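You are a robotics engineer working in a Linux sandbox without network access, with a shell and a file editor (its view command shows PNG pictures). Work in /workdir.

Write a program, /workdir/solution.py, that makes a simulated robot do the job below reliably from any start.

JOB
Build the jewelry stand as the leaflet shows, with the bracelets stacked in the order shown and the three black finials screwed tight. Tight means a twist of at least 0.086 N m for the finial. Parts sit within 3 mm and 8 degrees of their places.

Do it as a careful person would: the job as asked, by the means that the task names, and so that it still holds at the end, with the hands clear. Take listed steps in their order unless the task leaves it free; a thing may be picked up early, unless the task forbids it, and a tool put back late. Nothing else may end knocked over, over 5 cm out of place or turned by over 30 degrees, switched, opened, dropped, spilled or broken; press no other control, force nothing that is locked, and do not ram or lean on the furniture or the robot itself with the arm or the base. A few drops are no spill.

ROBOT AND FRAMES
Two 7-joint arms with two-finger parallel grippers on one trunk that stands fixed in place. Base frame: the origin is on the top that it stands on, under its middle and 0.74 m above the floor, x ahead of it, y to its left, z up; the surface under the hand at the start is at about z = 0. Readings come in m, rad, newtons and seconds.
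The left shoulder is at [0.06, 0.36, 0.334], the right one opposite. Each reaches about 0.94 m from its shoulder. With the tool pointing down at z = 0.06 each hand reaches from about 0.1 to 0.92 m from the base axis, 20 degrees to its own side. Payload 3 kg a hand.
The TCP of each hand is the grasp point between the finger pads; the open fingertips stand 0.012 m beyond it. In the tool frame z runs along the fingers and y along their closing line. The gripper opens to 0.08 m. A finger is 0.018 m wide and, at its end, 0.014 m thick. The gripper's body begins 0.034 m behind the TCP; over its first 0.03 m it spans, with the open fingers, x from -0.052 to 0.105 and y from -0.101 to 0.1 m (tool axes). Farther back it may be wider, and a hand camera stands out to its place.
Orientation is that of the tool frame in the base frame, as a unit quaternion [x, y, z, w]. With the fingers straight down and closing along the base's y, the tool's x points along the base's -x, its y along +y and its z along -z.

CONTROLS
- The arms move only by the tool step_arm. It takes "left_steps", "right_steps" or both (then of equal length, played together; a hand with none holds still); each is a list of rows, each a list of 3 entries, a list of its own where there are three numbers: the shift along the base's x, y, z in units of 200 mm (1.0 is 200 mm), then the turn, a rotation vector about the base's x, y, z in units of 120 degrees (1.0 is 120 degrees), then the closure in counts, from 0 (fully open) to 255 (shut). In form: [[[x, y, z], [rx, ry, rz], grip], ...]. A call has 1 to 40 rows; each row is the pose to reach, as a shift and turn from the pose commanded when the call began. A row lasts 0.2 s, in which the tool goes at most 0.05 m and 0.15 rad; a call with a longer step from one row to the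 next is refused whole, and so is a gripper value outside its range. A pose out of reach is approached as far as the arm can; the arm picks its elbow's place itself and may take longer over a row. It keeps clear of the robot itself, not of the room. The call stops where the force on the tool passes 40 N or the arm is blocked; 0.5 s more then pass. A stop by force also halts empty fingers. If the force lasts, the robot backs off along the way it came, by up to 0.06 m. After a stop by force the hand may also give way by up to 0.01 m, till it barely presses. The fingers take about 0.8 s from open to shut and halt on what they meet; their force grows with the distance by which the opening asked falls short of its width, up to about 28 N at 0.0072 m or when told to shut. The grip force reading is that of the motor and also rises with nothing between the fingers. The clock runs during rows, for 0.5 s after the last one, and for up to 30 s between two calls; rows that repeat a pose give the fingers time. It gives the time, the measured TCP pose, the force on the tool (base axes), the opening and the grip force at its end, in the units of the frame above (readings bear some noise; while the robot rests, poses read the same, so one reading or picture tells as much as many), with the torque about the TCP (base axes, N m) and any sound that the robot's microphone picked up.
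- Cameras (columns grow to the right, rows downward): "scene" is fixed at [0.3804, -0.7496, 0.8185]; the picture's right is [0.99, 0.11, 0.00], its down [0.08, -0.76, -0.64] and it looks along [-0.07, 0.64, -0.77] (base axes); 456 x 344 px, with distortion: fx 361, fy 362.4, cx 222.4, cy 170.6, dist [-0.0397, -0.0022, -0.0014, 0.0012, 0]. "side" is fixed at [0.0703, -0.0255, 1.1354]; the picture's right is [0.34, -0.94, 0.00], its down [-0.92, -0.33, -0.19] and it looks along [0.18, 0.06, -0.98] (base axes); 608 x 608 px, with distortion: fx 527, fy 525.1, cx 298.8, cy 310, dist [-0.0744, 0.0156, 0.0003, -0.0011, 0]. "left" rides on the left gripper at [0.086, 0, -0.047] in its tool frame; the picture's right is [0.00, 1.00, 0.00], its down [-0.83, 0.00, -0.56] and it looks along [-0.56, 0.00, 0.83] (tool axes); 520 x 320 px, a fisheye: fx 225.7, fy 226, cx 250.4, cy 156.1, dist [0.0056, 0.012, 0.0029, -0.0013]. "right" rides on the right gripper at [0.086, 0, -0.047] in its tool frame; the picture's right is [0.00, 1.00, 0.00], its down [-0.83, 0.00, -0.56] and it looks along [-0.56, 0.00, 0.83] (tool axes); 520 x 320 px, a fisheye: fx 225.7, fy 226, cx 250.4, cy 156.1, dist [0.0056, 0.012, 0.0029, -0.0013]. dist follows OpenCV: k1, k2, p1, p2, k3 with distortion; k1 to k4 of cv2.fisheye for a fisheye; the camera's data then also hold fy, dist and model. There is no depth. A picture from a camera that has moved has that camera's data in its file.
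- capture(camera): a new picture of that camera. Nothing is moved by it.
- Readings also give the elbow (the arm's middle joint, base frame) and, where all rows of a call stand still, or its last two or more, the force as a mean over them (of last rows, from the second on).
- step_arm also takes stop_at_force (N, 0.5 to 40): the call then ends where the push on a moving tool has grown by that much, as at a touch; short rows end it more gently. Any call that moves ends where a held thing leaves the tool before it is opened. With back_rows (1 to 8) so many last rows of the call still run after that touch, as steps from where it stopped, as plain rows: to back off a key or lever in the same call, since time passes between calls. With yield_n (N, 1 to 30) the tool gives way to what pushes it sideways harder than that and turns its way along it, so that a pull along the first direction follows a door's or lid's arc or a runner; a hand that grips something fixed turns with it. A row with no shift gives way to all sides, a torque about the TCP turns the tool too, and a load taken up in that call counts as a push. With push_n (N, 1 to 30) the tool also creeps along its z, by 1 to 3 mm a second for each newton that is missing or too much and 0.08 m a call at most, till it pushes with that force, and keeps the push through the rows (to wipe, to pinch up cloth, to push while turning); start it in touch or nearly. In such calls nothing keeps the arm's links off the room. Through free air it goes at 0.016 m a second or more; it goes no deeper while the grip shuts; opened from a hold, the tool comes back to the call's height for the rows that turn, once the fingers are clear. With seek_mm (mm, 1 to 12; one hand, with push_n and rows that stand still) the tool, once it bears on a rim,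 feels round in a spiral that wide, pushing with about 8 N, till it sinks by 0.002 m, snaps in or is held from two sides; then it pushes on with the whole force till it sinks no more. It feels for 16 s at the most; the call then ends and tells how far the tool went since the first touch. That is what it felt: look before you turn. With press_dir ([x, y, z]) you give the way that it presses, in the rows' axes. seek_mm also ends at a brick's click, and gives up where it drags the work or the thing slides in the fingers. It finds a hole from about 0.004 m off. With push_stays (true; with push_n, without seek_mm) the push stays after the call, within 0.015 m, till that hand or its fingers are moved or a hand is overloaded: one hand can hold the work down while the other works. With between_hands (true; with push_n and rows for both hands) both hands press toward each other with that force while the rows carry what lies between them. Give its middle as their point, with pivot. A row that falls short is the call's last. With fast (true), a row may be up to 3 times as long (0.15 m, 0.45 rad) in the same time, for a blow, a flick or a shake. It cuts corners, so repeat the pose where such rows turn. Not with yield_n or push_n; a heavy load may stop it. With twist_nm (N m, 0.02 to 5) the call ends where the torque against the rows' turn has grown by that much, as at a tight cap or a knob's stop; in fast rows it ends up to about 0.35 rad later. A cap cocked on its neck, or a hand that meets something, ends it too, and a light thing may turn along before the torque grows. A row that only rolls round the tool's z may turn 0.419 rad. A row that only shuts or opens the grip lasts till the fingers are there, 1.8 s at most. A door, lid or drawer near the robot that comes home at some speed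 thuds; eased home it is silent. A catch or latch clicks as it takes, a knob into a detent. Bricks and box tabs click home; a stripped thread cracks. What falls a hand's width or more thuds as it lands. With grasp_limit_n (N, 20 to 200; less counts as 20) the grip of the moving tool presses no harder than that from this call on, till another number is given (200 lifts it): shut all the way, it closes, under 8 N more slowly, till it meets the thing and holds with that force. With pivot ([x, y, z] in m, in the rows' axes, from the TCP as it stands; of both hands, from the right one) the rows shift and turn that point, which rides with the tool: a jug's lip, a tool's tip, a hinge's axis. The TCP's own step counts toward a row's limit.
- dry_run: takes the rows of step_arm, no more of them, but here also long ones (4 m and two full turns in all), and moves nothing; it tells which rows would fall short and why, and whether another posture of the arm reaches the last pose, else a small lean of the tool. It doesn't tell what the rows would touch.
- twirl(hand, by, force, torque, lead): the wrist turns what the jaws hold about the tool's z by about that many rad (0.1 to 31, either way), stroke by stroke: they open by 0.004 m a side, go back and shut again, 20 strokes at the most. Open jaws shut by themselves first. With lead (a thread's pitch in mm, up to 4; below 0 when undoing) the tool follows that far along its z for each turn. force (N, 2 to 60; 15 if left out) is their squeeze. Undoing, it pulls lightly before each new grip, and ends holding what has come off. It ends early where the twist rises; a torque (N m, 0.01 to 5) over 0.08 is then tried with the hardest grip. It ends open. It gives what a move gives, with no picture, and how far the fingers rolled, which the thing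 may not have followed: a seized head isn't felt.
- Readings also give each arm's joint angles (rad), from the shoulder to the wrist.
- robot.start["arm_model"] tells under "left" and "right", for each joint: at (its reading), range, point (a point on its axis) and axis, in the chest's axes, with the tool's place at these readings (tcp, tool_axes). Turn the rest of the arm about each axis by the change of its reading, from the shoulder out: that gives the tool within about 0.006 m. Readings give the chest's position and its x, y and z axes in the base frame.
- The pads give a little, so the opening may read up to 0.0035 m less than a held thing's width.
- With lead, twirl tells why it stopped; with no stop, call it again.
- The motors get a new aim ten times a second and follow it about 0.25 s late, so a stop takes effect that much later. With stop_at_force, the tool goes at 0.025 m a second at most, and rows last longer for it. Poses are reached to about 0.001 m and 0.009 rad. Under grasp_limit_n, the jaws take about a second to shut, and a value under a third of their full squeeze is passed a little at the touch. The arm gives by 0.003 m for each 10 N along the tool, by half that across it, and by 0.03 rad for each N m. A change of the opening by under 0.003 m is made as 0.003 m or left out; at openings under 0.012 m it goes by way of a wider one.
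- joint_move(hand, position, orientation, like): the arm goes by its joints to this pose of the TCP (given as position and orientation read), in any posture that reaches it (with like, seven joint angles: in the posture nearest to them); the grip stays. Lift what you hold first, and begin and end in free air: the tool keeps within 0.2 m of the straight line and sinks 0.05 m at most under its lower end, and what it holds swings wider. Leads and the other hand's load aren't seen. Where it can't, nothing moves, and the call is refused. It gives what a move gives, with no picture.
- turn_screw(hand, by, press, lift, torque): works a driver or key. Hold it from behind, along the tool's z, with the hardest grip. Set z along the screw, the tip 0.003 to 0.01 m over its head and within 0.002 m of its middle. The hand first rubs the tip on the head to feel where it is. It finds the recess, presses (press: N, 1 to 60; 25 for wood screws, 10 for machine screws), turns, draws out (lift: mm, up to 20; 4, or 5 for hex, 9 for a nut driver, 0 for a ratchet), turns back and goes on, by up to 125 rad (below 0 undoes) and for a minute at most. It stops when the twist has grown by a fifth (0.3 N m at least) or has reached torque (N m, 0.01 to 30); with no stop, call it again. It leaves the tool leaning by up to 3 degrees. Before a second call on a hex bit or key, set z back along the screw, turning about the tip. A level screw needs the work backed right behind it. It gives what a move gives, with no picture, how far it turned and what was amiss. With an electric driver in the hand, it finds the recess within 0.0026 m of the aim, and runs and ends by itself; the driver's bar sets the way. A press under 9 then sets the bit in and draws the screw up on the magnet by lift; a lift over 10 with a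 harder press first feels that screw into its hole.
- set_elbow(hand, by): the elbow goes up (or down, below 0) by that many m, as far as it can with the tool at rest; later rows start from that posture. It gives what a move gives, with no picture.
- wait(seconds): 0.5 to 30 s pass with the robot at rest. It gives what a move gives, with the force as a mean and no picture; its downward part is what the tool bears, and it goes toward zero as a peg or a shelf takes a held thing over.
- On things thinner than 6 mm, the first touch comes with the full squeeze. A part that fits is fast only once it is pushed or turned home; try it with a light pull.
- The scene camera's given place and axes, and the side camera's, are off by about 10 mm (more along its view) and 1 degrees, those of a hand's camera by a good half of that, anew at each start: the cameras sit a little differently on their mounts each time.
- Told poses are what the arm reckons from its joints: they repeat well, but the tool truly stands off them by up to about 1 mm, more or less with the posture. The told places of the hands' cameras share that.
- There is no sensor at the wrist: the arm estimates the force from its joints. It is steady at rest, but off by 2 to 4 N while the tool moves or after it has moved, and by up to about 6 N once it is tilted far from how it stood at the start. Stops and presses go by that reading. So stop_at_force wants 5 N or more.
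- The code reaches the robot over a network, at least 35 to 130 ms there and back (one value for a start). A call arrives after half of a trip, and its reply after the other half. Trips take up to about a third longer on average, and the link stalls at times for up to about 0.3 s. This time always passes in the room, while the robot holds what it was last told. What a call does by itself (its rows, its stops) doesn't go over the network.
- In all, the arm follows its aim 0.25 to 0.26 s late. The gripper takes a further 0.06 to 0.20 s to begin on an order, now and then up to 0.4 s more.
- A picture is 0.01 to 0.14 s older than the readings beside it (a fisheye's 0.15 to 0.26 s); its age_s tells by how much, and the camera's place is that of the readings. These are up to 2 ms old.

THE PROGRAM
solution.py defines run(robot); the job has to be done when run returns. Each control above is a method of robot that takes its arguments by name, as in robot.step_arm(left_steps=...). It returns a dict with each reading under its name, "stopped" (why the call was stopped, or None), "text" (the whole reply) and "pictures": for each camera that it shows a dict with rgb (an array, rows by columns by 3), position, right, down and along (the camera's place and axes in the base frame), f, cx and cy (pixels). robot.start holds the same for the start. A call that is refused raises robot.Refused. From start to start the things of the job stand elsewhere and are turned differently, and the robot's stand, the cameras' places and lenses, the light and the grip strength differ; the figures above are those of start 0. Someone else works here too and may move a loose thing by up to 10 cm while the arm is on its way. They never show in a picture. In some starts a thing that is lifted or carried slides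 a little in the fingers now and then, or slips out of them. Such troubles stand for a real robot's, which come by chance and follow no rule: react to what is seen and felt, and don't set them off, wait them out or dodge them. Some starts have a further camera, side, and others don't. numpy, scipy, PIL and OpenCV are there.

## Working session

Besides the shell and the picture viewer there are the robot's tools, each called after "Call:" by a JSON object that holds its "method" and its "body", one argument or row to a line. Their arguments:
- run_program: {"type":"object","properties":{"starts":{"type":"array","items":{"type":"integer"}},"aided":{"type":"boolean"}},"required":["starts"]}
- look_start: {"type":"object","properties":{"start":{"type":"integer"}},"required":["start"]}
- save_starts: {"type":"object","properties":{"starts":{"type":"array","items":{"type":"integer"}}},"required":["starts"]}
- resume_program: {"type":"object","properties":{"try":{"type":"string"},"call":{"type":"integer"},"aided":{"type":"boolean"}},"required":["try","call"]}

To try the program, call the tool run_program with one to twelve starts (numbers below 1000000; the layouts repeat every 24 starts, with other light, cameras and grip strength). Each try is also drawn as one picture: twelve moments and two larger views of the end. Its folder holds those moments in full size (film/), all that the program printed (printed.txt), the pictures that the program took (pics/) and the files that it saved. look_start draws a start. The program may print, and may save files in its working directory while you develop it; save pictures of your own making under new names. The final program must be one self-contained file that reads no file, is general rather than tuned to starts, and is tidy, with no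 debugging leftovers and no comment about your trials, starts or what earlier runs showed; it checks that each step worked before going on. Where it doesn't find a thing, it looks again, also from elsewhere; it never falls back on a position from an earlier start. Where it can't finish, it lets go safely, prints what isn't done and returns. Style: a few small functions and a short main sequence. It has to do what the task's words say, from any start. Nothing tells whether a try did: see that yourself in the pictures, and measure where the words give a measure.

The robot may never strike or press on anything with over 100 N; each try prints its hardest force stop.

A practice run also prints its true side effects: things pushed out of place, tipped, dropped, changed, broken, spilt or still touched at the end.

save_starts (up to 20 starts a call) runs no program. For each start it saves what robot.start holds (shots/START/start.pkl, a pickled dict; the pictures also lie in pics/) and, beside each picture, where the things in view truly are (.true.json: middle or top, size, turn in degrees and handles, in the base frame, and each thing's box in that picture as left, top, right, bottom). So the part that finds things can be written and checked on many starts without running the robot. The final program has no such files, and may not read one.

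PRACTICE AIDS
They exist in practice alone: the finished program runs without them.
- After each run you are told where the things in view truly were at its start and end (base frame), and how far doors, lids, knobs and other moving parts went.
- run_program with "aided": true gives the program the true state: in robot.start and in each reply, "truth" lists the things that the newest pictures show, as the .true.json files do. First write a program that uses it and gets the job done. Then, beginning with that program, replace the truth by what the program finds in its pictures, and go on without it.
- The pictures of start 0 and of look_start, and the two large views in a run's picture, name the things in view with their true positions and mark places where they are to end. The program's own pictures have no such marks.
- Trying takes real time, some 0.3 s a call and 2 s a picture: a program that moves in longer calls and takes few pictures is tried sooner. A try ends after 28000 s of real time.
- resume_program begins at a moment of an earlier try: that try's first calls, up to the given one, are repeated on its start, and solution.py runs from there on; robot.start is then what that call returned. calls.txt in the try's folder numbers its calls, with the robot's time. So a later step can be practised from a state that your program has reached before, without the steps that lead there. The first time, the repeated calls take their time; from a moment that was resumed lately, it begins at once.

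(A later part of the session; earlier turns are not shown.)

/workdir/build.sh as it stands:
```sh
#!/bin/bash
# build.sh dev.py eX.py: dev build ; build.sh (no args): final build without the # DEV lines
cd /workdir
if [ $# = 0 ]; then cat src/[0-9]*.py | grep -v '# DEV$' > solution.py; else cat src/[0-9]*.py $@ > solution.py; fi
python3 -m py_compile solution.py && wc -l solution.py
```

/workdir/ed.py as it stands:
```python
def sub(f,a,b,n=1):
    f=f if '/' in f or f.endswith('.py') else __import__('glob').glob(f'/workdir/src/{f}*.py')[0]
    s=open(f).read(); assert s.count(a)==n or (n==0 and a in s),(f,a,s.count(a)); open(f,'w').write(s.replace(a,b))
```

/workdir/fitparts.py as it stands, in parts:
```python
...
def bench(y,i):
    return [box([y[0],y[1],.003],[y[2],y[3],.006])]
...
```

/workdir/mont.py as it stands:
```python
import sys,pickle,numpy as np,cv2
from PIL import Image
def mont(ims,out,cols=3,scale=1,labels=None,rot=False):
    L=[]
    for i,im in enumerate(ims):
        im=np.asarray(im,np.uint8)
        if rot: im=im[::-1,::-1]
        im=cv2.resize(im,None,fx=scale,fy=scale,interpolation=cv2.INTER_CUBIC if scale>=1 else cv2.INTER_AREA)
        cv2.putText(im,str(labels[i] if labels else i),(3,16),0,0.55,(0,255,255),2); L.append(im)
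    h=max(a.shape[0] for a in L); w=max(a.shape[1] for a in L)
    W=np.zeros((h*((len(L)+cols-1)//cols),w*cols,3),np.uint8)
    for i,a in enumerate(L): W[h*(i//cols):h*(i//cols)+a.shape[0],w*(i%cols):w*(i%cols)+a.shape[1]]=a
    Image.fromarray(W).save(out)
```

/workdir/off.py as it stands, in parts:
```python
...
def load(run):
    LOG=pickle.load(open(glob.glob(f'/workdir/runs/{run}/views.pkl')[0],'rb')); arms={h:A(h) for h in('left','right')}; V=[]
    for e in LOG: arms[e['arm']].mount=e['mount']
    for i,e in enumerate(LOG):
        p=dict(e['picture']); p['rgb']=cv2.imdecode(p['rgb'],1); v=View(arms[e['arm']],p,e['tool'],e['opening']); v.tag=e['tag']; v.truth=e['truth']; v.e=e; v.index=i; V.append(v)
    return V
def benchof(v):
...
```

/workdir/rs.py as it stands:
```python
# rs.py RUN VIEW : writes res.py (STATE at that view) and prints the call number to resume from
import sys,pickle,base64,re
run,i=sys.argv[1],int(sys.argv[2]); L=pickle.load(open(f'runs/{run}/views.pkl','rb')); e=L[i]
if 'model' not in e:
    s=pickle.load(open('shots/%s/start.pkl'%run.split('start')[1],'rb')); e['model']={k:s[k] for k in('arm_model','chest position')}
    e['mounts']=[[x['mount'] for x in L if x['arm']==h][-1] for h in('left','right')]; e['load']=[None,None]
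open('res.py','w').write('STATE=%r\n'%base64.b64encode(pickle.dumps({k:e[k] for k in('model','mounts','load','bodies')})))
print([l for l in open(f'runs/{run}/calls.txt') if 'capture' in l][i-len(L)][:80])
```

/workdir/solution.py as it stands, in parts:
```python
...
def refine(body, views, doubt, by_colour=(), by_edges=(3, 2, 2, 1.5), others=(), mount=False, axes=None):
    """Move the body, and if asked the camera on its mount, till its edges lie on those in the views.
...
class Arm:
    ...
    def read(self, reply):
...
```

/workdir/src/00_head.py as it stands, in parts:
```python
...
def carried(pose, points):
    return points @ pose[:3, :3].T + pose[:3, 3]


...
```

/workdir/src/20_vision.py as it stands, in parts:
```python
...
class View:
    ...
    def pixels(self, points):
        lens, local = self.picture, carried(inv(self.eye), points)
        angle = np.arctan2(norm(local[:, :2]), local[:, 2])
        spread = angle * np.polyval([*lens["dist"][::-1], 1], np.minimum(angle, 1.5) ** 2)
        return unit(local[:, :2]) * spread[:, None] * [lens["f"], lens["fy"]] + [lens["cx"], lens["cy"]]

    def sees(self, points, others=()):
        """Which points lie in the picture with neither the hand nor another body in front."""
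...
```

```bash
cd /workdir && for s in 108 109 114; do echo == $s; grep -n -i -B6 -A3 "passes 40\|40 N\|missed the bar" runs/048_start$s/printed.txt | cut -c1-200 | head -40; done; cat e3.py | head -40
```

```text
== 108
147-  peck left -1.0 [-0.3 -0.2  4.3] [-0.2  -0.38 -0.96  0.08  0.07 -0.35]
148-  carrier fit 0.49 [ 2.25 -1.19  0.  ] v122
149-  seated v122 sure 0.27 [-1.78  0.24 -0.43] 
150-bar right [206.56 -14.    12.27]
151-  settle v123 fit 0.63 lean 18.9 off flat 6.6 [206.16 -14.08  13.03]
152-  hover v127 sure 0.31 pitch -0
153:  ## right step_arm t846 v128 right joints allow a turn about the tool's z of: [2.443, -5.061] | stops so far: 1, the hardest at 40 N | stopped in row 1 (right hand): the force on the tool passed 
154-  gripped [ 0.5   0.88  1.8  -0.25  0.03  0.3 ] [ 1.3  1.8 -1.1] 0.0174 False
155-  set down [ 407.06 -401.31   16.26] lean 19 -1.2108657766182611
156-bar right [ 407.06 -401.31   15.  ]
== 109
165-  peck left -0.6 [0.4 0.7 3.6] [ 0.48 -0.35 -0.62 -0.26  0.09  0.02]
166-  carrier fit 0.72 [0.29 0.09 0.  ] v147
167-  seated v147 sure 0.36 [ 0.21 -0.68 -0.07] 
168-bar left [234.22 317.57  17.57]
169-  settle v148 fit 0.73 lean 34.0 off flat 10.0 [235.75 316.2   18.99]
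170-  hover v152 sure 0.39 pitch 33
171:  ## left step_arm t1032 v153 left joints allow a turn about the tool's z of: [3.665, -3.142] | stops so far: 1, the hardest at 40 N | stopped in row 1 (left hand): the force on the tool passed it
172-  gripped [-0.03 -0.31  0.09  0.12 -0.04 -0.12] [-0.5 -1.7  3.6] 0.0 False
173:Trying again: the fingers missed the bar.
174-  base gain False [ 0.23 -0.71  0.    0.    0.   -0.13]
175-  leaflet fit 0.87 [ 0.45 -0.35 -0.08] [-0.5  -0.05]
176-  stock bar 0.50 fini 0.56 fini 0.51 fini 0.43
== 114
147-  carrier fit 0.50 [-0.99 -0.11  0.  ] v131
148-  seated v131 sure 0.33 [0.1  0.08 0.44] 
149-bar left [219.94 318.67  14.5 ]
150-  settle v132 fit 0.67 lean 2.4 off flat 1.6 [220.65 317.45  14.38]
151-  hover v136 sure 0.29 pitch 34
152-  gripped [-0.73 -0.87  1.31 -0.03  0.24 -0.51] [-3.5 -2.7  3.3] 0.0068 False
153:Trying again: the fingers missed the bar.
154-  base gain False [ 0.21 -0.   -0.    0.    0.   -0.01]
155-  leaflet fit 0.82 [-1.1   0.82  0.04] [-1.11  0.87]
156-  stock bar 0.02 fini 0.53 fini 0.60 fini 0.38
157-  seen bar 0.24 [250. 310.  16.] 2; 0.01 [275. 251.  22.] 4;
158-bar left [250.36 309.87  15.64]
159-  settle v143 fit 0.59 lean 0.6 off flat 1.4 [250.34 309.56  14.04]
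160-  hover v147 sure 0.16 pitch 44
161:  ## left step_arm t1003 v148 left joints allow a turn about the tool's z of: [4.887, -2.094] | stops so far: 1, the hardest at 40 N | stopped in row 1 (left hand): the force on the tool passed it
162-  gripped [-3.63 -0.21  0.82 -0.25  0.87  0.16] [-0.8 -2.7  0. ] 0.0164 False
163-  set down [ 257.45 -127.     17.04] lean 1 1.5853427366414978
164-bar left [ 257.45 -127.     15.  ]
_fill=fill
def fill(bench,seats): TAG[0]=seats[0].kind.name; _fill(bench,seats)
run=wrap(run)
```

```bash
cd /workdir && cat src/60_bench.py
```

```text
# ------------------------------------------------------------------ finding things

LEVEL = [0.003, 0.003, 0.003]  # doubt in height, roll and pitch of what lies flat


class Bench:
    """The two arms and all that is known to stand round them."""

    def __init__(self, robot):
        self.arms = [Arm(robot, "left"), Arm(robot, "right")]
        self.mat = self.base = self.leaflet_spot = None
        self.leaflets, self.loose, self.fitted = [], [], []
        self.letdowns = []  # spots where a part seemed to lie but could not be had
        self.whim = 0  # chance in the choice of views and grasps, so that a second try differs from the first

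    def other(self, arm):
        return self.arms[arm is self.arms[0]]

    def parking(self, arm):
        """The posture in which an arm waits: high over its end of the mat, its shoulder clear of the posts."""
        aside = np.clip(arm.linkage.mirror * self.mat.middle[1] - 0.11, -0.3, 0) / 0.35
        sockets = carried(self.base.pose, np.array([(*at, 0) for at in SOCKETS.values()]) * MM)
        aside += (0.25 - aside) * ramp(norm((sockets - arm.linkage.shoulder)[:, :2]).min(), 0.28, 0.23)
        return np.array([aside, -0.8, 0, 2.3, 0, 1.5, 0])

    def fixtures(self):
        return [Body(FEET, np.eye(4)), Body(RACKS, self.mat.pose), Body(WALLS, self.mat.pose)] + self.leaflets

    def bodies(self):
        return self.fixtures() + [self.base] + self.loose + self.fitted

    def besides(self, *bodies):
        return [body for body in self.bodies() if body not in bodies]

    def forget(self, *parts):
        self.loose = [part for part in self.loose if part not in parts]
        self.letdowns += [part.middle for part in parts]

    def upright(self, part):
        """The pose in which a part would stand flat where it is."""
        pose = shift(*part.middle[:2], 0) @ turn(heading(part.pose) * Z)
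        return shift(self.ground(carried(pose, part.shape.skin)).max() * Z) @ pose

    def on_base(self, part):
        return (abs(carried(inv(self.base.pose), part.skin)) < SLAB.skin.max(0))[:, :2].all(1).any()

    def level_under(self, body, margin):
        return np.ptp(self.ground(body.skin + margin * unit((body.skin - body.middle) * [1, 1, 0]))) == 0

    def ground(self, points):
        """The height of the table, or of the mat, rack or slab, under each point."""
        height = 0
        for pose, shape in ((self.mat.pose, MAT), (self.mat.pose, RACKS), (self.base.pose, SLAB)):
            spots = carried(inv(pose), points)[..., :2]
            for low, high in (solid.bounds for solid in shape.solids):
                height = np.maximum(height, (high[2] + pose[2, 3]) * ((spots > low[:2]) & (spots < high[:2])).all(-1))
        return height


def persist(bench, step, *arguments):
    """Take a step, and where it gives trouble take it again a little differently."""
    for bench.whim in (0, 0.7, 1.4):
        try:
            return step(bench, *arguments)
        except Trouble as trouble:
            print(f"Trying again: {trouble}.")
    return step(bench, *arguments)


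def attempt(bench, step, *arguments):
    """Persist with a step on which no other depends, and say so if it does not work out."""
    try:
        persist(bench, step, *arguments)
    except Trouble as trouble:
        print(f"Not done: {trouble}.")


def make_way(bench, arm):
    other = bench.other(arm)
    if abs(other.joints - bench.parking(other)).max() > 0.15:
        Room(bench, other).travel(bench.parking(other))


def look_at(bench, arm, point, distance, yaw, pitch, baseline=0.0, body=None):
    """Take a view of a point from about that side, or two views a baseline apart."""
    room, others = Room(bench, arm), bench.besides(body)

    def ends(tool):
        return [tool @ shift(0, side * baseline, 0) for side in (-0.5, 0.5)]

    def price(tool):
        if min(room.hand_gap(end, WIDE) for end in (tool, *ends(tool))) < 0.018:
            return RULED_OUT
        hidden = sum(other.hides(place(end @ arm.mount), body.skin[::9]).mean()
                     for other, end in product(others, ends(tool))) if body else 0
        strain, posture = room.posture_for(*ends(tool))
        return (strain + 5 * hidden, posture) if posture is not None and room.gap(posture) > 0.01 else RULED_OUT

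    options = []
    for turned, tipped, farther in product(np.arange(-6, 6) * 0.52, np.arange(-3, 4) * 0.2, (0, 0.05, 0.11, 0.19)):
        tool = downward(yaw + turned, pitch + tipped)
        options.append((abs(turned) + 2 * abs(tipped) + 25 * farther + bench.whim * CHANCE.random(),
                        shift(point - carried(tool @ arm.mount, (distance + farther) * Z)) @ tool))
    room.travel(cheapest(options, price)[1])
    if arm.closure and not arm.load:
        arm.grip(WIDE)
    views = [arm.look()]
    if baseline:
        arm.slide(arm.tool @ shift(0, baseline, 0), 0.04)
        arm.hover = arm.tool
        views.append(arm.look())
    return views


def find_mat(bench, views):
    score, pose = footprint_matches(floor_map(views, "mat", 0.006, []), MAT, np.eye(4), np.arange(-5, 6) * 0.07, 1)[0]
    if score < 0.25:
        raise Trouble("the mat is not in view")
    bench.mat = Body(MAT, pose)
    refine(bench.mat, views, [30, 30, *LEVEL, 5], (12, 8, 5, 3), ())


def find_base(bench, views):
    floor = floor_map(views, "marble", 0.024, bench.fixtures())
    score, pose = footprint_matches(floor, SLAB, np.eye(4), np.arange(36) * 5 * DEG, 1)[0]
    if score < 0.3:
        raise Trouble("the base is not in view")
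    slab = Body(SLAB, shift(0, 0, MAT_TOP * MM) @ pose)
    refine(slab, views, [30, 30, *LEVEL, 5], (10, 6, 4), ())
    return fit_base(views, slab.pose)


def fit_base(views, pose):
    """The base that fits a slab at this pose, whichever way round it stands."""
    ways = [Body(BASE, pose @ turn(angle * Z)) for angle in (0, np.pi)]
    return max(ways, key=lambda base: refine(base, views, [5, 5, 1, 1, 1, 2]))


def follow_base(bench, views):
    """Find out whether the base has been moved, and with it all that it carries."""
    def fit(base):
        return refine(base, views, [3, 3, *LEVEL, 1], (), (4, 3, 2, 1.5))

    old, found = bench.base.pose, find_base(bench, views).pose
    stayed, moved = Body(BASE, old), Body(BASE, nudged(old, step_between(old, found) * [1, 1, 0, 0, 0, 1]))
    seen = moved if fit(moved) > fit(stayed) + 0.1 else stayed
    print("  base gain", seen is moved, step_between(old, seen.pose) / UNITS)  # DEV
    if norm(seen.skin - bench.base.skin).max() > 3.5 * MM:
        for body in [bench.base, *bench.fitted]:
            body.pose = seen.pose @ inv(old) @ body.pose


def find_leaflet(bench, views):
    def sheet(along):
        return Body(LEAFLET, bench.mat.pose @ shift(0.165, along, 0))

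    strip = np.linspace([0.01, 0, 0.02], [0.08, 0, 0.14], 12)
    spots = np.arange(-0.55, 0.55, 0.01)
    white = [coloured(carried(sheet(along).pose, strip), "marble", views) - 0.3 for along in spots]
    leaflet = sheet(spots[np.convolve(white, np.ones(43), "same").argmax()])
    fit = refine(leaflet, views, [20, 30, 2, 0.01, 1, 5], (16, 10, 6, 4), ())
    print("leaflet %.2f" % fit, step_between(bench.mat.pose, leaflet.pose) / ([MM] * 3 + [DEG] * 3))  # DEV
    if fit < 0.1:
        raise Trouble("the leaflet is not in view")
    return leaflet


def follow_leaflet(bench, views):
    """Find out whether the leaflet, which is light, has been shifted."""
    leaflet = bench.leaflets[0]
    seen = Body(LEAFLET, leaflet.pose)
    fit = refine(seen, views, [10, 5, *LEVEL, 3], (24, 14, 8, 5, 3), (), bench.besides(leaflet))
    print("  leaflet fit %.2f" % fit, (step_between(leaflet.pose, seen.pose) / UNITS)[[0, 1, 5]], (seen.middle - bench.leaflet_spot)[:2] / MM)  # DEV
    if fit > 0.4:
        leaflet.pose = seen.pose


def find_standing_posts(bench, views):
    """Tell which post stands in which slot of the holder, by where the brass ends."""
    def fit(post):
        under, over = (coloured(carried(post.pose, 2 * post.shape.middle + np.outer(heights, MM * Z)), "brass", views)
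                       for heights in (range(-45, -10, 3), range(8, 30, 3)))
        return under - over

    posts = [[Part(KINDS[f"{size} post"], bench.mat.pose @ shift(np.r_[slot, MAT_TOP] * MM)) for slot in HOLDER_SLOTS]
             for size in POST_LENGTHS]
    fits = np.array([[fit(post) for post in row] for row in posts])
    return [posts[i][j] for i, j in zip(*linear_sum_assignment(-fits)) if fits[i, j] > 0.3]


def hunt(bench, part, views):
    """The pose near its present one in which a tall part, standing, leaning or lying, best covers its colour."""
    def rated(tries):
        tilts = tries[:, 3].clip(0, part.kind.topple * DEG)
        poses = np.tile(np.eye(4), (len(tries), 1, 1))
        poses[:, :3, :3], poses[:, :2, 3] = spins(Z, tries[:, 2]) @ spins(Y, tilts), tries[:, :2]
        skin, inside, outside = (probes * (1 + by * MM / probes.max(0)) @ poses[:, :3, :3].transpose(0, 2, 1)
                                 + place(poses)[:, None] for by in (0, -2, 7))
        poses[:, 2, 3] = (bench.ground(skin) - skin[..., 2]).max(1)
        inside, outside = (agreement(points + poses[:, 2:3, 3:] * Z, part.shape.colour, views, bench.besides(part))
                           for points in (inside, outside))
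        scores = (inside ** 2).mean(1) - 0.7 * (outside ** 2).mean(1) - 0.03 * (tilts == tries[:, 3])
        return tries[np.argsort(-scores)], poses[scores.argmax()]

    probes = CHANCE.choice(part.shape.skin, 60) - part.shape.middle
    spots = CHANCE.normal(CHANCE.choice(part.skin, 20000), 0.02 + 0.3 * part.shape.radius)
    spots = spots[spots[:, 2] > bench.ground(spots)]
    spots = spots[np.argsort(-agreement(spots[None], part.shape.colour, views, bench.besides(part))[0])[:150]]
    tries, pose = rated(np.c_[CHANCE.choice(spots[:, :2], 1200), CHANCE.uniform([0, -0.4], [2 * np.pi, 3], (1200, 2))])
    for count in (40, 20, 10, 5, 3):
        spread = np.multiply([0.008, 0.008, 0.4, 0.3], np.sqrt(count / 40))
        tries, pose = rated(np.r_[tries[:count], CHANCE.normal(CHANCE.choice(tries[:count], 300), spread)])
    return pose @ shift(-part.shape.middle)


def sightings(bench, views, kind, tilt):
    """(score, part) for the places where a part of this kind may rest on the table at this tilt."""
    others, rest = bench.bodies(), turn(tilt * DEG * Y)
    height = np.interp(np.ptp(carried(rest, kind.shape.skin)[:, 2]), [0, 0.034, 0.08, 0.13], [0.003, 0.02, 0.02, 0.07])
    floor = floor_map(views, kind.shape.colour, height + 0.02 * (bench.ground(FLOOR_POINTS) > 0.02), others)
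    floor *= (abs(FLOOR - bench.mat.middle[:2] + [0.04, 0]) < [0.33, 0.6]).all(-1) & (FLOOR[..., 0] > 0.07)
    yaws = np.arange(48 if tilt else 24 if kind.turns == 2 else 1) * 7.5 * DEG
    for score, pose in footprint_matches(floor, kind.shape, rest, yaws, kind.count + 2):
        part = Part(kind, shift(0, 0, bench.ground(carried(pose, kind.shape.middle))) @ pose)
        score *= refine(part, views, [5, 5, 4, 3, 3, 5], (5, 3, 2), (), others)
        doubts = (sum(norm(spot - part.middle) < 0.02 for spot in bench.letdowns)
                  + sum(norm(other.skin - part.middle).min() < 0.014 for other in bench.loose + bench.fitted))
        if score > 0.05:
            yield score * 0.4 ** doubts * refine(part, views, [3] * 6, (), (2, 1.5, 1), others), part


def find_loose(bench, views, kind):
    """The parts of a kind that stand or lie on the table, the surest first."""
    found, seen = [], [pair for tilt in {0, kind.topple} for pair in sightings(bench, views, kind, tilt)]
    print("  seen", kind.name, *("%.2f %s %.0f;" % (s, (p.middle / MM).round(), lean(p.pose) / DEG) for s, p in seen))  # DEV
    for _, part in sorted(seen, key=lambda pair: -pair[0]):
        if all(norm(part.middle - other.middle) > 0.9 * kind.width * MM for other in found):
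            found.append(part)
    return found


def first_look(bench):
    """Find the mat and the base from high up. Till the posts and the leaflet are found, give them ample room."""
    aside = 0.05 * bench.whim * CHANCE.choice((-1, 1))
    for arm in bench.arms:
        arm.slide(shift(-0.02, 0, 0.38 - arm.tool[2, 3]) @ arm.tool, 0.04)
        arm.slide(shift(0.37, arm.tool[1, 3] + aside, 0.36 + 0.04 * bench.whim) @ downward(0, 34 * DEG), 0.04)
    views = [arm.look() for arm in bench.arms]
    find_mat(bench, views)
    bench.base = find_base(bench, views)
    bench.loose = [Part(KINDS["tall post"], bench.mat.pose @ shift(np.r_[slot, 20] * MM)) for slot in HOLDER_SLOTS]
    bench.leaflets = [Body(LEAFLET, bench.mat.pose @ shift(0.15, along, 0)) for along in (-0.2, 0.2)]


def calibrate(bench, arm):
    """Find how the camera truly sits on the hand, from views of the base from several sides."""
    make_way(bench, arm)
    sides = (0.3, 0, 34), (0.24, -50, 5), (0.22, 45, 20), (0.26, 110, 0), (0.26, 190, 25)
    views = [look_at(bench, arm, bench.base.middle, distance, arm.linkage.mirror * yaw * DEG, pitch * DEG)[0]
             for distance, yaw, pitch in sides]
    slab, mount = Body(SLAB, bench.base.pose), arm.mount
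    refine(slab, views, [20, 20, 2, 2, 2, 5], (16, 10, 6, 4), (), mount=True)
    bench.base = fit_base(views, slab.pose)
    fit = refine(bench.base, views, [20, 20, 5, 3, 3, 5], (), (4, 3, 2, 2, 1.5), mount=True)
    print("calibrated", arm.name, fit, place(arm.mount) * 1000, bench.base.middle * 1000, lean(bench.base.pose) / DEG)  # DEV
    if fit < 0.4:
        arm.mount = mount
        bench.base = find_base(bench, views[-1:])
        raise Trouble(f"the {arm.name} camera's views of the base do not agree")
    return views


def look_around(bench):
    """Views of the whole table, and of the holder from its side."""
    views = []
    for arm in bench.arms[::-1]:
        make_way(bench, arm)
        for along in (0.1, 0.4):
            views += look_at(bench, arm, bench.mat.middle - [0.06, arm.linkage.mirror * along, 0], 0.33, 0, 30 * DEG)
    for yaw in (-0.3, 0.3):
        views += look_at(bench, arm, carried(bench.mat.pose, np.r_[HOLDER_SLOTS[1], 110] * MM), 0.3, yaw, 0)
    return views


def take_stock(bench, views):
    """Forget the loose parts that are gone from their spots, and find all that are missing."""
    def missing(kind):
        return kind.count - sum(part.kind is kind for part in bench.fitted + bench.loose)

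    def stays(part):
        if part.fallen:
            part.pose, part.fallen = bench.upright(part), False
            return evidence(part, views, [3, 3, *LEVEL, 3], (3, 2, 1.5), bench.besides(part)) > 0.15
        held = any(arm.load is part for arm in bench.arms)
        return held or coloured(part.skin, part.shape.colour, views, bench.besides(part)) > 0.25

    print("  stock", *("%s %.2f" % (p.kind.name[:4], coloured(p.skin, p.shape.colour, views, bench.besides(p))) for p in bench.loose))  # DEV
    bench.loose = list(filter(stays, bench.loose))
    bench.loose += [post for post in find_standing_posts(bench, views) if missing(post.kind)]
    for kind in filter(missing, KINDS.values()):
        bench.loose += find_loose(bench, views, kind)[:missing(kind)]


def survey(bench, views):
    views = views + look_around(bench)
    for arm in bench.arms:  # only views that have the base far off their middle tell how a camera is rolled
        own = [view for view in views if view.arm is arm]
        fit = refine(bench.base, own, [20, 20, 5, 3, 3, 5], (), (6, 4, 3, 3, 2, 2, 1.5), mount=True)
        print("recalibrated", arm.name, "%.2f" % fit, place(arm.mount) * 1000, bench.base.middle * 1000, heading(bench.base.pose) / DEG)  # DEV
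    refine(bench.mat, views, [10, 10, *LEVEL, 2], (6, 4, 3), (), bench.bodies())
    leaflet = find_leaflet(bench, views)
    bench.leaflets, bench.leaflet_spot, bench.loose = [leaflet], leaflet.middle, []
    take_stock(bench, views)


def get_bearings(bench):
    persist(bench, first_look)
    views = [view for arm in bench.arms for view in persist(bench, calibrate, arm)]
    refine(bench.mat, views, [10, 10, *LEVEL, 2], (8, 6, 4), (), bench.bodies())
    persist(bench, survey, views)


def rests(part):
    """The poses in which a part may have come to rest about where it seems to be."""
    now = shift(-place(part.pose)) @ part.pose
    if part.kind.turns == 4:
        turns = [now @ turn(k * np.pi / 8 * Z) for k in range(4)] if lean(now) < 0.3 else [now, now @ turn(np.pi * Y)]
    else:
        angles = (30, 90, 170) if part.kind.small else [part.kind.topple or 25]
        axes = (X, -X) if part.shape is BAR else spins(Z, np.arange(8) * np.pi / 4)[..., 0]
        tilts = [0 * X] + [angle * DEG * axis for angle, axis in product(angles, axes)]
        turns = [turn(heading(now) * Z) @ turn(tilt) for tilt in tilts]
    return [shift(part.middle) @ rest @ shift(-part.shape.middle) for rest in turns]


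def knobs_shown(pose, views):
    """How clearly the views show the knobs at the ends of a bar. They alone tell its top from its underside."""
    shown = []
    for view in views:
        points, _, gaps, clarity, _ = edge_matches(Body(BAR, pose), view, 2, False, ())
        shown += list((clarity * np.exp(-0.6 * gaps ** 2))[carried(inv(pose), points)[:, 2] > 0.013])
    return np.mean(shown or [0])


def settle(bench, part, views):
    """Fit a part closely, trying each way in which it may rest. Gives the share of its edges found."""
    fits, others, guesses = [], bench.besides(part), rests(part)
    if lean(part.pose) < 0.3 and bench.ground(place(part.pose)) > part.pose[2, 3] + 0.01 and part.kind.turns == 4:
        return refine(part, views, [3, 3, 1, 0.5, 0.5, 3], (), (4, 3, 2, 1.5), others)  # a post in the holder
    if part.kind.topple:
        hunted = Part(part.kind, hunt(bench, part, views))
        guesses += rests(hunted) if part.kind.turns == 4 else [hunted.pose]
    for body in (Body(part.shape, guess) for guess in guesses):
        refine(body, views, [10, 10, 6, 2, 2, 6], (12, 7), (), others)
        fit = refine(body, views, [5, 5, 5, 12, 12, 8], (4, 3), (2, 2, 1.5), others)
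        afloat = np.percentile(body.skin[:, 2] - bench.ground(body.skin), 2)
        unlikely = 30 * max(0, -afloat - 2 * MM) + 0.1 * ramp(afloat, 3 * MM, 8 * MM) + 0.02 * lean(body.pose)
        fits.append((fit - unlikely, body.pose))
    fit, part.pose = max(fits, key=lambda f: f[0])
    if part.shape is BAR and knobs_shown(part.pose, views) < 0.8 * fit:
        print("  turned over %.2f %.2f" % (knobs_shown(part.pose, views), fit))  # DEV
        part.pose = part.pose @ shift(0.01 * Z) @ turn(np.pi * X)
    flat = Body(part.shape, bench.upright(part))
    print("  settle v%d fit %.2f lean %.1f off flat %.1f" % (views[0].index, fit, lean(part.pose) / DEG, norm(flat.skin - part.skin).max() / MM), part.middle / MM)  # DEV
    if norm(flat.skin - part.skin).max() < (8 if bench.level_under(flat, 2 * MM) else 2.5) * MM:
        height = flat.pose[2, 3]
        refine(flat, views, [3, 3, 1, *LEVEL[1:], 3], (), (3, 2, 1.5), others)
        part.pose = shift((height - flat.pose[2, 3]) * Z) @ flat.pose
    return fit


def look_closely(bench, arm, part):
    """Views of a part from one side and, where it is hard to make out or has given trouble, from another."""
    away = part.middle - arm.linkage.shoulder
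    yaw, distance = np.arctan2(away[1], away[0]), 0.12 + 0.7 * part.shape.radius + part.shape.middle[2]
    views = look_at(bench, arm, part.middle, distance, yaw, 0, 0.1, part)
    if part.kind.small or bench.whim or part in bench.fitted:
        yaw = heading(arm.tool) + np.pi - 1.3 * np.sign(yaw)
        views += look_at(bench, arm, part.middle, distance, yaw, 0.2, 0.1, part)
    return views


def inspect(bench, arm, part):
    views = look_closely(bench, arm, part)
    if bench.whim and norm(bench.leaflets[0].skin - part.middle).min() < 0.06:
        follow_leaflet(bench, views)
    fit = settle(bench, part, views)
    if fit < 0.35 or any(norm(other.middle - part.middle) < 0.012 for other in bench.fitted if other.kind is part.kind):
        bench.forget(part)
        raise Trouble(f"the {part.kind.name} is not where it was")
```

```bash
cd /workdir && sed -n 161,205p runs/048_start114/printed.txt | cut -c1-190; cat t33.py | head -20
```

```text
  ## left step_arm t1003 v148 left joints allow a turn about the tool's z of: [4.887, -2.094] | stops so far: 1, the hardest at 40 N | stopped in row 1 (left hand): the force on the tool pas
  gripped [-3.63 -0.21  0.82 -0.25  0.87  0.16] [-0.8 -2.7  0. ] 0.0164 False
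  set down [ 257.45 -127.     17.04] lean 1 1.5853427366414978
bar left [ 257.45 -127.     15.  ]
  turned over 0.23 0.35
  settle v150 fit 0.35 lean 77.5 off flat 16.3 [ 262.8  -127.13   13.15]
  hover v154 sure 0.03 pitch -0
Trying again: the bar has moved.
  base gain False [-0.15 -0.4  -0.    0.    0.    0.06]
  leaflet fit 0.80 [-0.24 -0.79 -0.08] [-1.35 -0.02]
  stock fini 0.51 fini 0.58 fini 0.38 bar 0.31
bar left [ 262.8  -127.13   13.15]
  turned over 0.23 0.32
  settle v161 fit 0.32 lean 176.3 off flat 28.5 [ 257.42 -128.82    6.25]
Trying again: the bar is not where it was.
  base gain False [-0.25 -0.48 -0.    0.   -0.    0.04]
  leaflet fit 0.83 [-0.15  1.07  0.01] [-1.5   1.07]
  stock fini 0.52 fini 0.59 fini 0.45
  seen bar 0.22 [ 240. -100.   16.] 1; 0.01 [634. 344.  10.] 1;
bar left [240.22 -99.52  15.55]
  settle v171 fit 0.63 lean 0.7 off flat 1.1 [240.5  -99.07  14.06]
  hover v175 sure 0.32 pitch -12
  gripped [ 0.13  0.15  0.68 -0.44  0.22  0.02] [ 1.2 -4.1 -1.4] 0.0174 True
  carrier fit 0.53 [ 0.04 -1.22 -0.  ] v177
  peck left -1.3 [ 1.6 -1.   0.2] [ 0.21  0.47 -1.29  0.03 -0.01 -0.16]
  carrier fit 0.49 [ 0.39 -1.09 -0.  ] v179
  seated v179 sure 0.26 [ 0.34 -1.81  0.33] 
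finial left [430.66 511.63  17.96]
  settle v180 fit 0.57 lean 6.2 off flat 2.7 [431.98 510.96  16.4 ]
  hover v184 sure 0.33 pitch -0
  gripped [-0.43 -0.27 -0.5   0.   -0.    0.36] [-0.6 -2.  -0.2] 0.0224 True
  carrier fit 0.48 [0.62 0.5  0.  ] v186
  peck left 2.8 [ 0.8 -1.6 -1.3] [ 0.59 -0.23  2.81 -0.04 -0.02 -0.09]
  peck left -1.7 [-0.2 -0.9  4. ] [-0.04 -0.41 -1.7   0.04  0.07 -0.09]
0.38* 0.52* screw 1.5 -0.00
finial left [269.28 601.17  11.95]
  settle v188 fit 0.85 lean 1.3 off flat 0.7 [269.57 600.34  11.12]
  hover v192 sure 0.32 pitch -0
  gripped [ 0.18 -0.4   0.3   0.26  0.02 -0.02] [ 1.2 -1.9 -1.3] 0.0224 True
  carrier fit 0.56 [ 0.31 -2.33  0.  ] v194
  peck left 2.6 [ 1.1 -0.1 -0.5] [ 0.16 -0.27  2.59  0.15  0.23 -0.17]
  peck left -1.7 [ 1.7 -0.2  0.7] [-0.01 -0.55 -1.74  0.23  0.15 -0.17]
0.43* 0.16* screw 1.5 -0.00
finial left [209.08 491.52  16.29]
  settle v196 fit 0.84 lean 24.3 off flat 8.2 [208.68 491.42  15.58]
from off import *
V=load(sys.argv[1]); ims=[]
for i in map(int,sys.argv[2:]):
    v=V[i]; b=benchof(v); ims.append(overlay(v,[p for p in b.loose if p.shape is BAR],1)[::-1,::-1])
mont(ims,'v/a.png',3,labels=sys.argv[2:])
```

```bash
cd /workdir && ./build.sh && awk 'length>120' solution.py | wc -l; grep -n "DEV\|LOG\|UNITS\|truth\|\.index\b\|open(\|import " solution.py; grep -n "print(" solution.py; python3 - <<'E'
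import ast,re,collections
src=open('/workdir/solution.py').read()
t=ast.parse(src)
words=collections.Counter(re.findall(r'[A-Za-z_]\w*',src))
for n in ast.walk(t):
    if isinstance(n,(ast.FunctionDef,ast.ClassDef)) and words[n.name]<2: print('unused def',n.name)
for n in t.body:
    if isinstance(n,ast.Assign):
        for x in ast.walk(n.targets[0]):
            if isinstance(x,ast.Name) and words[x.id]<2: print('unused const',x.id)
    if isinstance(n,(ast.Import,ast.ImportFrom)):
        for a in n.names:
            if words[a.asname or a.name]<2: print('unused import',a.name)
# unused locals
for f in ast.walk(t):
    if isinstance(f,ast.FunctionDef):
        st={x.id for x in ast.walk(f) if isinstance(x,ast.Name) and isinstance(x.ctx,ast.Store)}
        ld={x.id for x in ast.walk(f) if isinstance(x,ast.Name) and isinstance(x.ctx,ast.Load)}
        args={a.arg for a in f.args.args}
        u=(st|args)-ld-{'_','self'}
        if u: print('unused local',f.name,u)
# undefined names
import builtins
defined={x.id for x in ast.walk(t) if isinstance(x,ast.Name) and isinstance(x.ctx,ast.Store)}|{x.name for x in ast.walk(t) if isinstance(x,(ast.FunctionDef,ast.ClassDef))}|{x.arg for x in ast.walk(t) if isinstance(x,ast.arg)}|{(a.asname or a.name) for x in ast.walk(t) if isinstance(x,(ast.Import,ast.ImportFrom)) for a in x.names}|set(dir(builtins))|{x.name for x in ast.walk(t) if isinstance(x,ast.ExceptHandler)}
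print('undefined',{x.id for x in ast.walk(t) if isinstance(x,ast.Name) and x.id not in defined})
E
```

```text
2104 solution.py
0
2:from contextlib import suppress
3:from dataclasses import dataclass
4:from itertools import islice, product
6:import cv2
7:import numpy as np
8:from scipy.optimize import linear_sum_assignment
9:from scipy.sparse.csgraph import dijkstra
10:from scipy.spatial import ConvexHull, cKDTree
11:from scipy.spatial.transform import Rotation
930:            print(f"Trying again: {trouble}.")
939:        print(f"Not done: {trouble}.")
2029:        print(f"Not done: the finial on the {seat.carrier.kind.name} did not come tight.")
2064:            print(f"Trying again: {trouble}.")
2102:        print(f"Not done: {trouble}. Still to be fitted: {', '.join(left) or 'nothing'}.")
unused def run
unused local survey {'fit'}
undefined set()
```

```bash
cd /workdir && cat src/15_kinds.py src/20_vision.py | grep -v '# DEV$' | sed -n 1,260p
```

```text
@dataclass(eq=False)
class Kind:
    """A sort of part. Heights are in mm over its foot."""
    name: str
    shape: Shape
    count: int
    width: float  # between the pads
    grip: float  # height at which it is held
    entry: float  # height over its seat at which it first meets it
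    snug: float  # height over its seat from which on it must be in line with it
    turns: int = ROUND  # the ways round in which it fits its seat
    small: bool = False  # its pose in the fingers does not show well, so it has to be taken standing flat
    thread: float = 0  # how far it is screwed down
    play: float = 0  # how far off the middle of its seat it can lie
    topple: float = 0  # by how many degrees it can fall over, if it is taller than wide
    proof: float = 0.11  # the evidence by which it counts as seen in its place

    @property
    def steady(self):
        """The lean from which it comes back on its foot."""
        return min(0.6, 0.65 * self.width * MM / self.shape.middle[2])


KINDS = {kind.name: kind for kind in [
    Kind("column", COLUMN, 1, 54, 46, 17, 17, topple=90, proof=0.2),
    Kind("cone", CONE, 2, 28, 25.5, 10, 10, topple=103, proof=0.23),
    Kind("cup", CUP, 1, 54, 21.5, 6, 6, proof=0.2),
    *(Kind(f"{colour} bracelet", BRACELETS[colour], 1, 76.8, 21, 72, 16, play=3.5) for colour in BRACELET_ORDER),
    *(Kind(f"{size} post", POSTS[size], 1, 12, length - 30, 22, 22, 4, topple=90)
      for size, length in POST_LENGTHS.items()),
    Kind("bar", BAR, 3, 18, 13.5, 19, 10, 2, small=True),
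    Kind("finial", FINIAL, 3, 23.8, 19.5, 9, 9, small=True, thread=4.8)]}


class Part(Body):
    def __init__(self, kind, pose):
        super().__init__(kind.shape, pose)
        self.kind, self.moves, self.fallen, self.seat = kind, 0, False, None

    @property
    def rolled(self):
        """Whether this is a bar that lies on its side or back."""
        return self.shape is BAR and lean(self.pose) > 1.1

    @property
    def toppled(self):
        return self.kind.topple and lean(self.pose) > self.kind.steady


# ------------------------------------------------------------------ pictures

def ramp(value, none, full):
    return np.clip((value - none) / (full - none), 0, 1)


class View:
    """A picture of a hand's camera, with the pose of the tool that took it."""

    def __init__(self, arm, picture, tool, opening):
        self.arm, self.picture, self.tool, self.opening = arm, picture, tool, opening
        self.light = cv2.GaussianBlur((np.float32(picture["rgb"]) / 255) ** 2.2, (0, 0), 0.6)
        self.maps = {}

    @property
    def eye(self):
        return self.tool @ self.arm.mount

    def pixels(self, points):
        lens, local = self.picture, carried(inv(self.eye), points)
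        angle = np.arctan2(norm(local[:, :2]), local[:, 2])
        spread = angle * np.polyval([*lens["dist"][::-1], 1], np.minimum(angle, 1.5) ** 2)
        return unit(local[:, :2]) * spread[:, None] * [lens["f"], lens["fy"]] + [lens["cx"], lens["cy"]]

    def sees(self, points, others=()):
        """Which points lie in the picture with neither the hand nor another body in front."""
        lens, pixels = self.picture, self.pixels(points)
        shown = (((pixels > 3) & (pixels < np.subtract(self.light.shape[1::-1], 4))).all(1)
                 & (norm(pixels - [lens["cx"], lens["cy"]]) < 1.06 * lens["f"]))
        hand = [Body(FINGER, self.tool @ turn(side * Z) @ shift(0, self.opening / 2, 0)) for side in (0, np.pi)]
        for body in [*hand, Body(PALM, self.tool), *others]:
            shown[shown] = ~body.hides(place(self.eye), points[shown])
        return shown

    def likeness(self, colour):
        """How well each pixel agrees with a material's colour, from 0 to 1."""
        if colour not in self.maps:
            r, g, b = np.log(255 * self.light ** (1 / 2.2) + 8).transpose(2, 0, 1)
            red, yellow = r - g, g - b
            mat = (red < -0.03) & (red > -0.3) & (yellow > 0.15) & (g > 4.3)
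            if mat.sum() > 2000:
                red, yellow = red - np.median(red[mat]) - 0.13, yellow - np.median(yellow[mat]) + 0.30
            bright = np.maximum(r, g)
            lit = ramp(bright - np.percentile(bright, 70), -1.0, -0.5)
            gold = ramp(yellow, 0.48, 0.75) * ramp(red, -0.08, 0.02) * ramp(red, 0.95, 0.75)
            self.maps[colour] = np.float32({
                "mat": ramp(red, 0.1, -0.05) * ramp(red, -0.45, -0.3) * ramp(yellow, 0.12, 0.2),
                "marble": ramp(red, -0.08, -0.02) * ramp(red, 0.26, 0.19) * ramp(yellow, 0.32, 0.23) * lit,
                "brass": np.maximum(gold, 0.5 * ramp(g, 5.45, 5.55)),
                "yellow": gold,
                "red": ramp(red, 0.45, 0.8) * ramp(yellow, -0.15, 0) * ramp(red - yellow, 0.1, 0.3),
                "teal": ramp(red, -0.22, -0.5),
                "pink": ramp(red - yellow, 0, 0.15) * ramp(red, 0.15, 0.27) * ramp(red, 0.75, 0.6)
                * ramp(yellow, -0.15, -0.05),
                "purple": ramp(red - yellow, 0, 0.25) * ramp(yellow + 0.25 * lit, 0.25, 0.1),
                "black": ramp(bright - np.percentile(bright, 70), -0.65, -1.0) * ramp(red, -0.06, 0.02)
                * ramp(red, 0.45, 0.3) * ramp(yellow, 0.55, 0.4) * ramp(yellow, -0.15, -0.05),
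            }[colour])
        return self.maps[colour]


def sampled(image, pixels):
    pixels = np.float32(pixels)
    return cv2.remap(image, pixels[..., 0], pixels[..., 1], cv2.INTER_CUBIC)


def coloured(points, colour, views, others=()):
    """How well the points agree with a colour in the views that see them."""
    values = np.concatenate([sampled(view.likeness(colour), view.pixels(points)[None])[0][view.sees(points, others)]
                             for view in views])
    return values.sum() / max(1, len(values))


def agreement(points, colour, views, others):
    """For each of a table of points, how well the views that see it agree on a colour there."""
    total, weight = 0, 0.3
    for view in views:
        shown = view.sees(points.reshape(-1, 3), others).reshape(points.shape[:2])
        pixels = view.pixels(points.reshape(-1, 3)).reshape(*shown.shape, 2)
        total, weight = total + shown * sampled(view.likeness(colour), pixels), weight + shown
    return total / weight


def edge_matches(body, view, reach, by_colour, others):
    """Points on the body's edges, how far out (px) the picture has each edge, how clearly, and its length."""
    points, along, out = body.shape.edges_seen(carried(inv(body.pose), place(view.eye)), by_colour)
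    points, along, out = carried(body.pose, points), along @ body.pose[:3, :3].T, out @ body.pose[:3, :3].T
    shown = view.sees(points, others)
    if not shown.any():
        return np.zeros((0, 3)), np.zeros((0, 3)), np.zeros(0), np.zeros(0), np.zeros(0)
    points, along, out = points[shown], along[shown], out[shown]
    pixels = view.pixels(points)
    rates = np.stack([(view.pixels(points + 1e-5 * axis) - pixels) / 1e-5 for axis in (X, Y, Z)], axis=2)
    tangent = unit(np.einsum("nij,nj->ni", rates, along))
    normal = tangent[:, ::-1] * [1, -1]
    normal *= np.where(np.einsum("ni,nij,nj->n", normal, rates, out) < 0, -1, 1)[:, None]

    offsets = np.arange(-reach - 2, reach + 2.1, 0.5)
    image = view.likeness(body.shape.colour) if by_colour else view.light
    profile = sum(sampled(image, (pixels + k * tangent)[:, None] + offsets[:, None] * normal[:, None])
                  for k in (-1, 0, 1)) / 3
    if by_colour:
        strength, offsets = (profile[:, :-4] - profile[:, 4:]) / 0.3, offsets[2:-2]
    else:
        level = np.sqrt(profile.mean((1, 2)) + 0.003)[:, None]
        strength, offsets = norm(profile[:, 2:] - profile[:, :-2]) / level / 0.05, offsets[1:-1]
    before, at, after = strength[:, :-2], strength[:, 1:-1], strength[:, 2:]
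    peaks = np.sqrt(at.clip(0)) * (at >= before) * (at >= after) * np.exp(-0.7 * (offsets[1:-1] / reach) ** 2)
    best = np.arange(len(points)), peaks.argmax(1)
    between = (before[best] - after[best]) / (before[best] - 2 * at[best] + after[best] - 1e-9)
    return (points, np.einsum("ni,nij->nj", normal, rates), offsets[1:-1][best[1]] + 0.25 * between.clip(-1, 1),
            ramp(at[best], 0.25, 1) * (peaks[best] > 0), norm(along))


def refine(body, views, doubt, by_colour=(), by_edges=(3, 2, 2, 1.5), others=(), mount=False, axes=None):
    """Move the body, and if asked the camera on its mount, till its edges lie on those in the views.

    doubt is how far the pose may be off: mm along and degrees about the given axes. The other
    figures are the search widths (px) of the rounds. Gives the share of edges that were found.
    """
    first, arm, found = body.pose, views[0].arm, 0.0
    others = [other for other in others if other is not body]
    spread = np.r_[np.multiply(doubt, [MM] * 3 + [DEG] * 3), [0.02 if mount else 1e-7] * 6]
    axes = shift(place(first)) if axes is None else axes
    stiffness = np.kron(np.eye(4), axes[:3, :3]) / spread
    stiffness[3:6] += np.cross(np.eye(3), place(axes) - place(first)) @ stiffness[:3]
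    stiffness = stiffness @ stiffness.T
    for colour, reach in [(True, r) for r in by_colour] + [(False, r) for r in by_edges]:
        rows, gaps, clarity, telling = [], [], [], []
        for view in views:
            points, rate, gap, clear, length = edge_matches(body, view, reach, colour, others)
            rows.append(np.c_[rate, np.cross(points - place(body.pose), rate), -rate @ view.tool[:3, :3],
                              -np.cross(points - place(view.eye), rate) @ view.tool[:3, :3]])
            gaps, clarity = np.r_[gaps, gap], np.r_[clarity, clear]
            telling = np.r_[telling, 1 / length.clip(0.008, 0.06)]
        if len(gaps) < 12:
            return 0.0
        rows, step = np.concatenate(rows), np.zeros(12)
        pull = stiffness @ np.r_[step_between(body.pose, first), np.zeros(6)]
        for scale in np.geomspace(1, 0.22, 7) * reach:
            weights = 0.5 * clarity / (1 + ((gaps - rows @ step) / scale) ** 2) / max(1, reach / 2) ** 2
            step = np.linalg.solve((rows.T * weights) @ rows + stiffness, (rows.T * weights) @ gaps + pull)
        body.pose = nudged(body.pose, step[:6])
        if mount:
            arm.mount = nudged(arm.mount, step[6:])
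        found = np.average(clarity * np.exp(-0.5 * ((gaps - rows @ step) / 0.7) ** 2), weights=telling)
    return found


def evidence(body, views, doubt, by_edges, others):
    """Refine a body's pose, and tell by its edges and its colour how surely it is there, from 0 to 1."""
    return refine(body, views, doubt, (), by_edges, others) ** 2 * coloured(body.skin, body.shape.colour, views, others)


CELL = 2 * MM
FLOOR = np.mgrid[-0.06:0.66:CELL, -0.8:0.9:CELL].transpose(1, 2, 0)
FLOOR_POINTS = FLOOR @ [X, Y]


def floor_map(views, colour, height, others):
    """The likeness of a colour at a height over the table, as the views that see each spot agree on it."""
    points = FLOOR_POINTS + np.multiply.outer(height, Z)
    total, weight = 0, 0.02
    for view in views:
        coarse = points[::2, ::2].reshape(-1, 3)
        trust = view.sees(coarse, others) * unit(place(view.eye) - coarse)[:, 2] ** 2
        trust = cv2.resize(trust.reshape(points[::2, ::2].shape[:2]), FLOOR.shape[1::-1])
        pixels = view.pixels(points.reshape(-1, 3)).reshape(FLOOR.shape)
        total, weight = total + trust * sampled(view.likeness(colour), pixels), weight + trust
    return np.float32(total / weight)


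def footprint_matches(floor, shape, rest, yaws, count):
    """The best places for a shape that rests so, at any of the yaws: (score, pose), best first."""
    half, scores = int(shape.radius / CELL) + 9, []
    for yaw in yaws:
        mask = np.zeros((2 * half + 1,) * 2, np.uint8)
        for solid in shape.solids:
            cells = carried(turn(yaw * Z) @ rest, solid.skin - shape.middle)[:, 1::-1] / CELL + half
            cv2.fillConvexPoly(mask, cv2.convexHull(np.int32(cells.round())), 1)
        apart = cv2.distanceTransform(1 - mask, cv2.DIST_L2, 3)
        border = (apart > 2) & (apart < 7)
        scores.append(cv2.filter2D(floor, -1, np.float32(mask / mask.sum() - border / border.sum()),
                                   borderType=cv2.BORDER_CONSTANT))
    best, which, matches = np.max(scores, axis=0), np.argmax(scores, axis=0), []
    height = -carried(rest, shape.skin - shape.middle)[:, 2].min()
    for _ in range(count):
        cell = np.unravel_index(best.argmax(), best.shape)
        pose = shift(*FLOOR[cell], height) @ turn(yaws[which[cell]] * Z) @ rest @ shift(-shape.middle)
        matches.append((best[cell], pose))
        taken = np.zeros(best.shape, np.uint8)
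        cells = (carried(pose, shape.skin)[:, :2] - FLOOR[0, 0]) / CELL
        cv2.fillConvexPoly(taken, cv2.convexHull(np.int32(cells[:, ::-1].round())), 1)
        best[cv2.dilate(taken, np.ones((9, 9))) > 0] = -1
    return matches
```

```bash
cd /workdir && python3 - <<'E'
from ed import sub
sub('60','''        fit = refine(bench.base, own, [20, 20, 5, 3, 3, 5], (), (6, 4, 3, 3, 2, 2, 1.5), mount=True)
        print("recalibrated", arm.name, "%.2f" % fit, place''','''        refine(bench.base, own, [20, 20, 5, 3, 3, 5], (), (6, 4, 3, 3, 2, 2, 1.5), mount=True)
        print("recalibrated", arm.name, place''')
E
./build.sh; grep -n "BRACELET_ORDER =" -B3 -A3 solution.py; ls shots | wc -l; ls shots/5 shots/5/pics; ls runs/048_start119 runs/048_start119/pics | head -20; ls v | head -50
```

```text
2104 solution.py
191-SOCKETS = {"tall": (-90, 48), "medium": (0, 48), "short": (90, 48)}
192-POST_LENGTHS = {"tall": 210, "medium": 170, "short": 130}
193-COLUMN_PEG, CONE_PEGS, RECESS = (-88, -26), [(-12, -32), (36, -32)], (98, -28)
194:BRACELET_ORDER = ["red", "yellow", "teal"]
195-HOLDER_SLOTS = [(85, 200), (85, 255), (85, 310)]
196-
197-SLAB = Shape("marble", [block(276, 140, 0, MARBLE_TOP)], step=4)
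25
shots/5:
pics
start.pkl

shots/5/pics:
000_left.json
000_left.png
000_left.true.json
000_right.json
000_right.png
000_right.true.json
000_scene.json
000_scene.png
000_scene.true.json
000_side.json
000_side.png
000_side.true.json
runs/048_start119:
calls.txt
film
film.png
pics
printed.txt
solution.py
views.pkl

runs/048_start119/pics:
000_left.json
000_left.png
000_right.json
000_right.png
000_scene.json
000_scene.png
000_side.json
000_side.png
007_left.json
007_left.png
a.png
b.png
flip.png
hand.png
held.png
lay0.png
lay1.png
r0.png
scenes.png
side0.png
```

```bash
cd /workdir && cat off.py | head -50; grep -n "LEAFLET =" -A3 solution.py; ls runs | grep "^04[78]"| wc -l
```

```text
import glob,pickle,time,sys
exec(''.join(open(f).read() for f in sorted(glob.glob('/workdir/src/[0-8]*.py'))))
from mont import mont
np.set_printoptions(precision=1,suppress=True,linewidth=170)
class A:
    def __init__(s,n): s.name=n; s.mount=np.array([[0,-.827,-.5622,.0858],[1,0,0,0],[0,-.5622,.827,-.0472],[0,0,0,1]])
def oldviews(run,arms):
    V=[]
    for p in pickle.load(open(f'/workdir/runs/{run}/shots.pkl','rb')):
        h=p['cam']
        if h not in arms: continue
        T=shift(p['read'][h+'_position']); T[:3,:3]=Rotation.from_quat(p['read'][h+'_orientation']).as_matrix()
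        V.append(View(arms[h],p,T,p['read'][h+'_gripper_width']))
    return V
def overlay(v,bodies,k=2,crop=None,size=380):
    im=cv2.resize(np.uint8(v.picture['rgb']),None,fx=k,fy=k,interpolation=cv2.INTER_CUBIC)
    for b in bodies:
        P=carried(b.pose,b.shape.edges_seen(carried(inv(b.pose),place(v.eye)),False)[0]); P=P[v.sees(P)]
        for u in ((v.pixels(P)+.5)*k-.5).round().astype(int): im[u[1]:u[1]+1+k//5,u[0]:u[0]+1+k//5]=(0,0,255) if k<3 else (0,255,255)
    if crop is not None:
        uv=v.pixels(crop.skin).clip([0,0],[520,320]); c=(uv.min(0)+uv.max(0))*k/2; r=int((np.ptp(uv,axis=0).max()/2+10)*k)
        im=cv2.resize(cv2.getRectSubPix(im,(2*r,2*r),tuple(map(float,c))),(size,size),interpolation=cv2.INTER_AREA)
    return im
def load(run):
    LOG=pickle.load(open(glob.glob(f'/workdir/runs/{run}/views.pkl')[0],'rb')); arms={h:A(h) for h in('left','right')}; V=[]
    for e in LOG: arms[e['arm']].mount=e['mount']
    for i,e in enumerate(LOG):
        p=dict(e['picture']); p['rgb']=cv2.imdecode(p['rgb'],1); v=View(arms[e['arm']],p,e['tool'],e['opening']); v.tag=e['tag']; v.truth=e['truth']; v.e=e; v.index=i; V.append(v)
    return V
def benchof(v):
    b=Bench.__new__(Bench); b.loose=[]; b.fitted=[]; b.leaflets=[]; b.letdowns=[]; b.upset=set()
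    for n,pose,f in v.e['bodies']:
        if n=='mat': b.mat=Body(MAT,pose)
        elif n=='leaflet': b.leaflets.append(Body(LEAFLET,pose))
        elif n=='base': b.base=Body(BASE,pose)
        else: (b.fitted if f else b.loose).append(Part(KINDS[n],pose))
    return b
218:LEAFLET = Shape("marble", [SHEET, block(4, 410, 0, 255, 146)], [SHEET], step=4, fused=True)
219-
220-# The robot's fixed parts: the feet of its arms and the camera mast between them.
221-FEET = Shape("robot", [lathed([(74, 0), (74, 30), (58, 140), (58, 260)], 60, y)
24
```

```bash
cd /workdir && cat > t36.py <<'E'
from off import *
import os
runs=sorted(r for r in os.listdir('runs') if r[:3] in('047','048'))
ims=[]
for r in runs:
    V=load(r); b=benchof(V[22]); L=b.leaflets[0]
    U,W=np.meshgrid(np.linspace(0.21,-0.21,480),np.linspace(1,0,300))
    P=carried(L.pose,np.c_[0.145*W.ravel(),U.ravel(),0.005+0.26*W.ravel()])
    best=None
    for v in V[:140]:
        s=v.sees(P[::97]).mean()
        px=v.pixels(P[[0,479,-1,-480]]); a=cv2.contourArea(np.float32(px))
        sc=s**4*a
        if best is None or sc>best[0]: best=(sc,v)
    v=best[1]; px=np.float32(v.pixels(P).reshape(300,480,2))
    ims.append(cv2.remap(np.uint8(v.picture['rgb']),px[...,0],px[...,1],cv2.INTER_CUBIC))
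    del V
mont(ims,'v/a.png',4,labels=[r[-3:] for r in runs])
E
python3 t36.py
```

```text
(no output)
```

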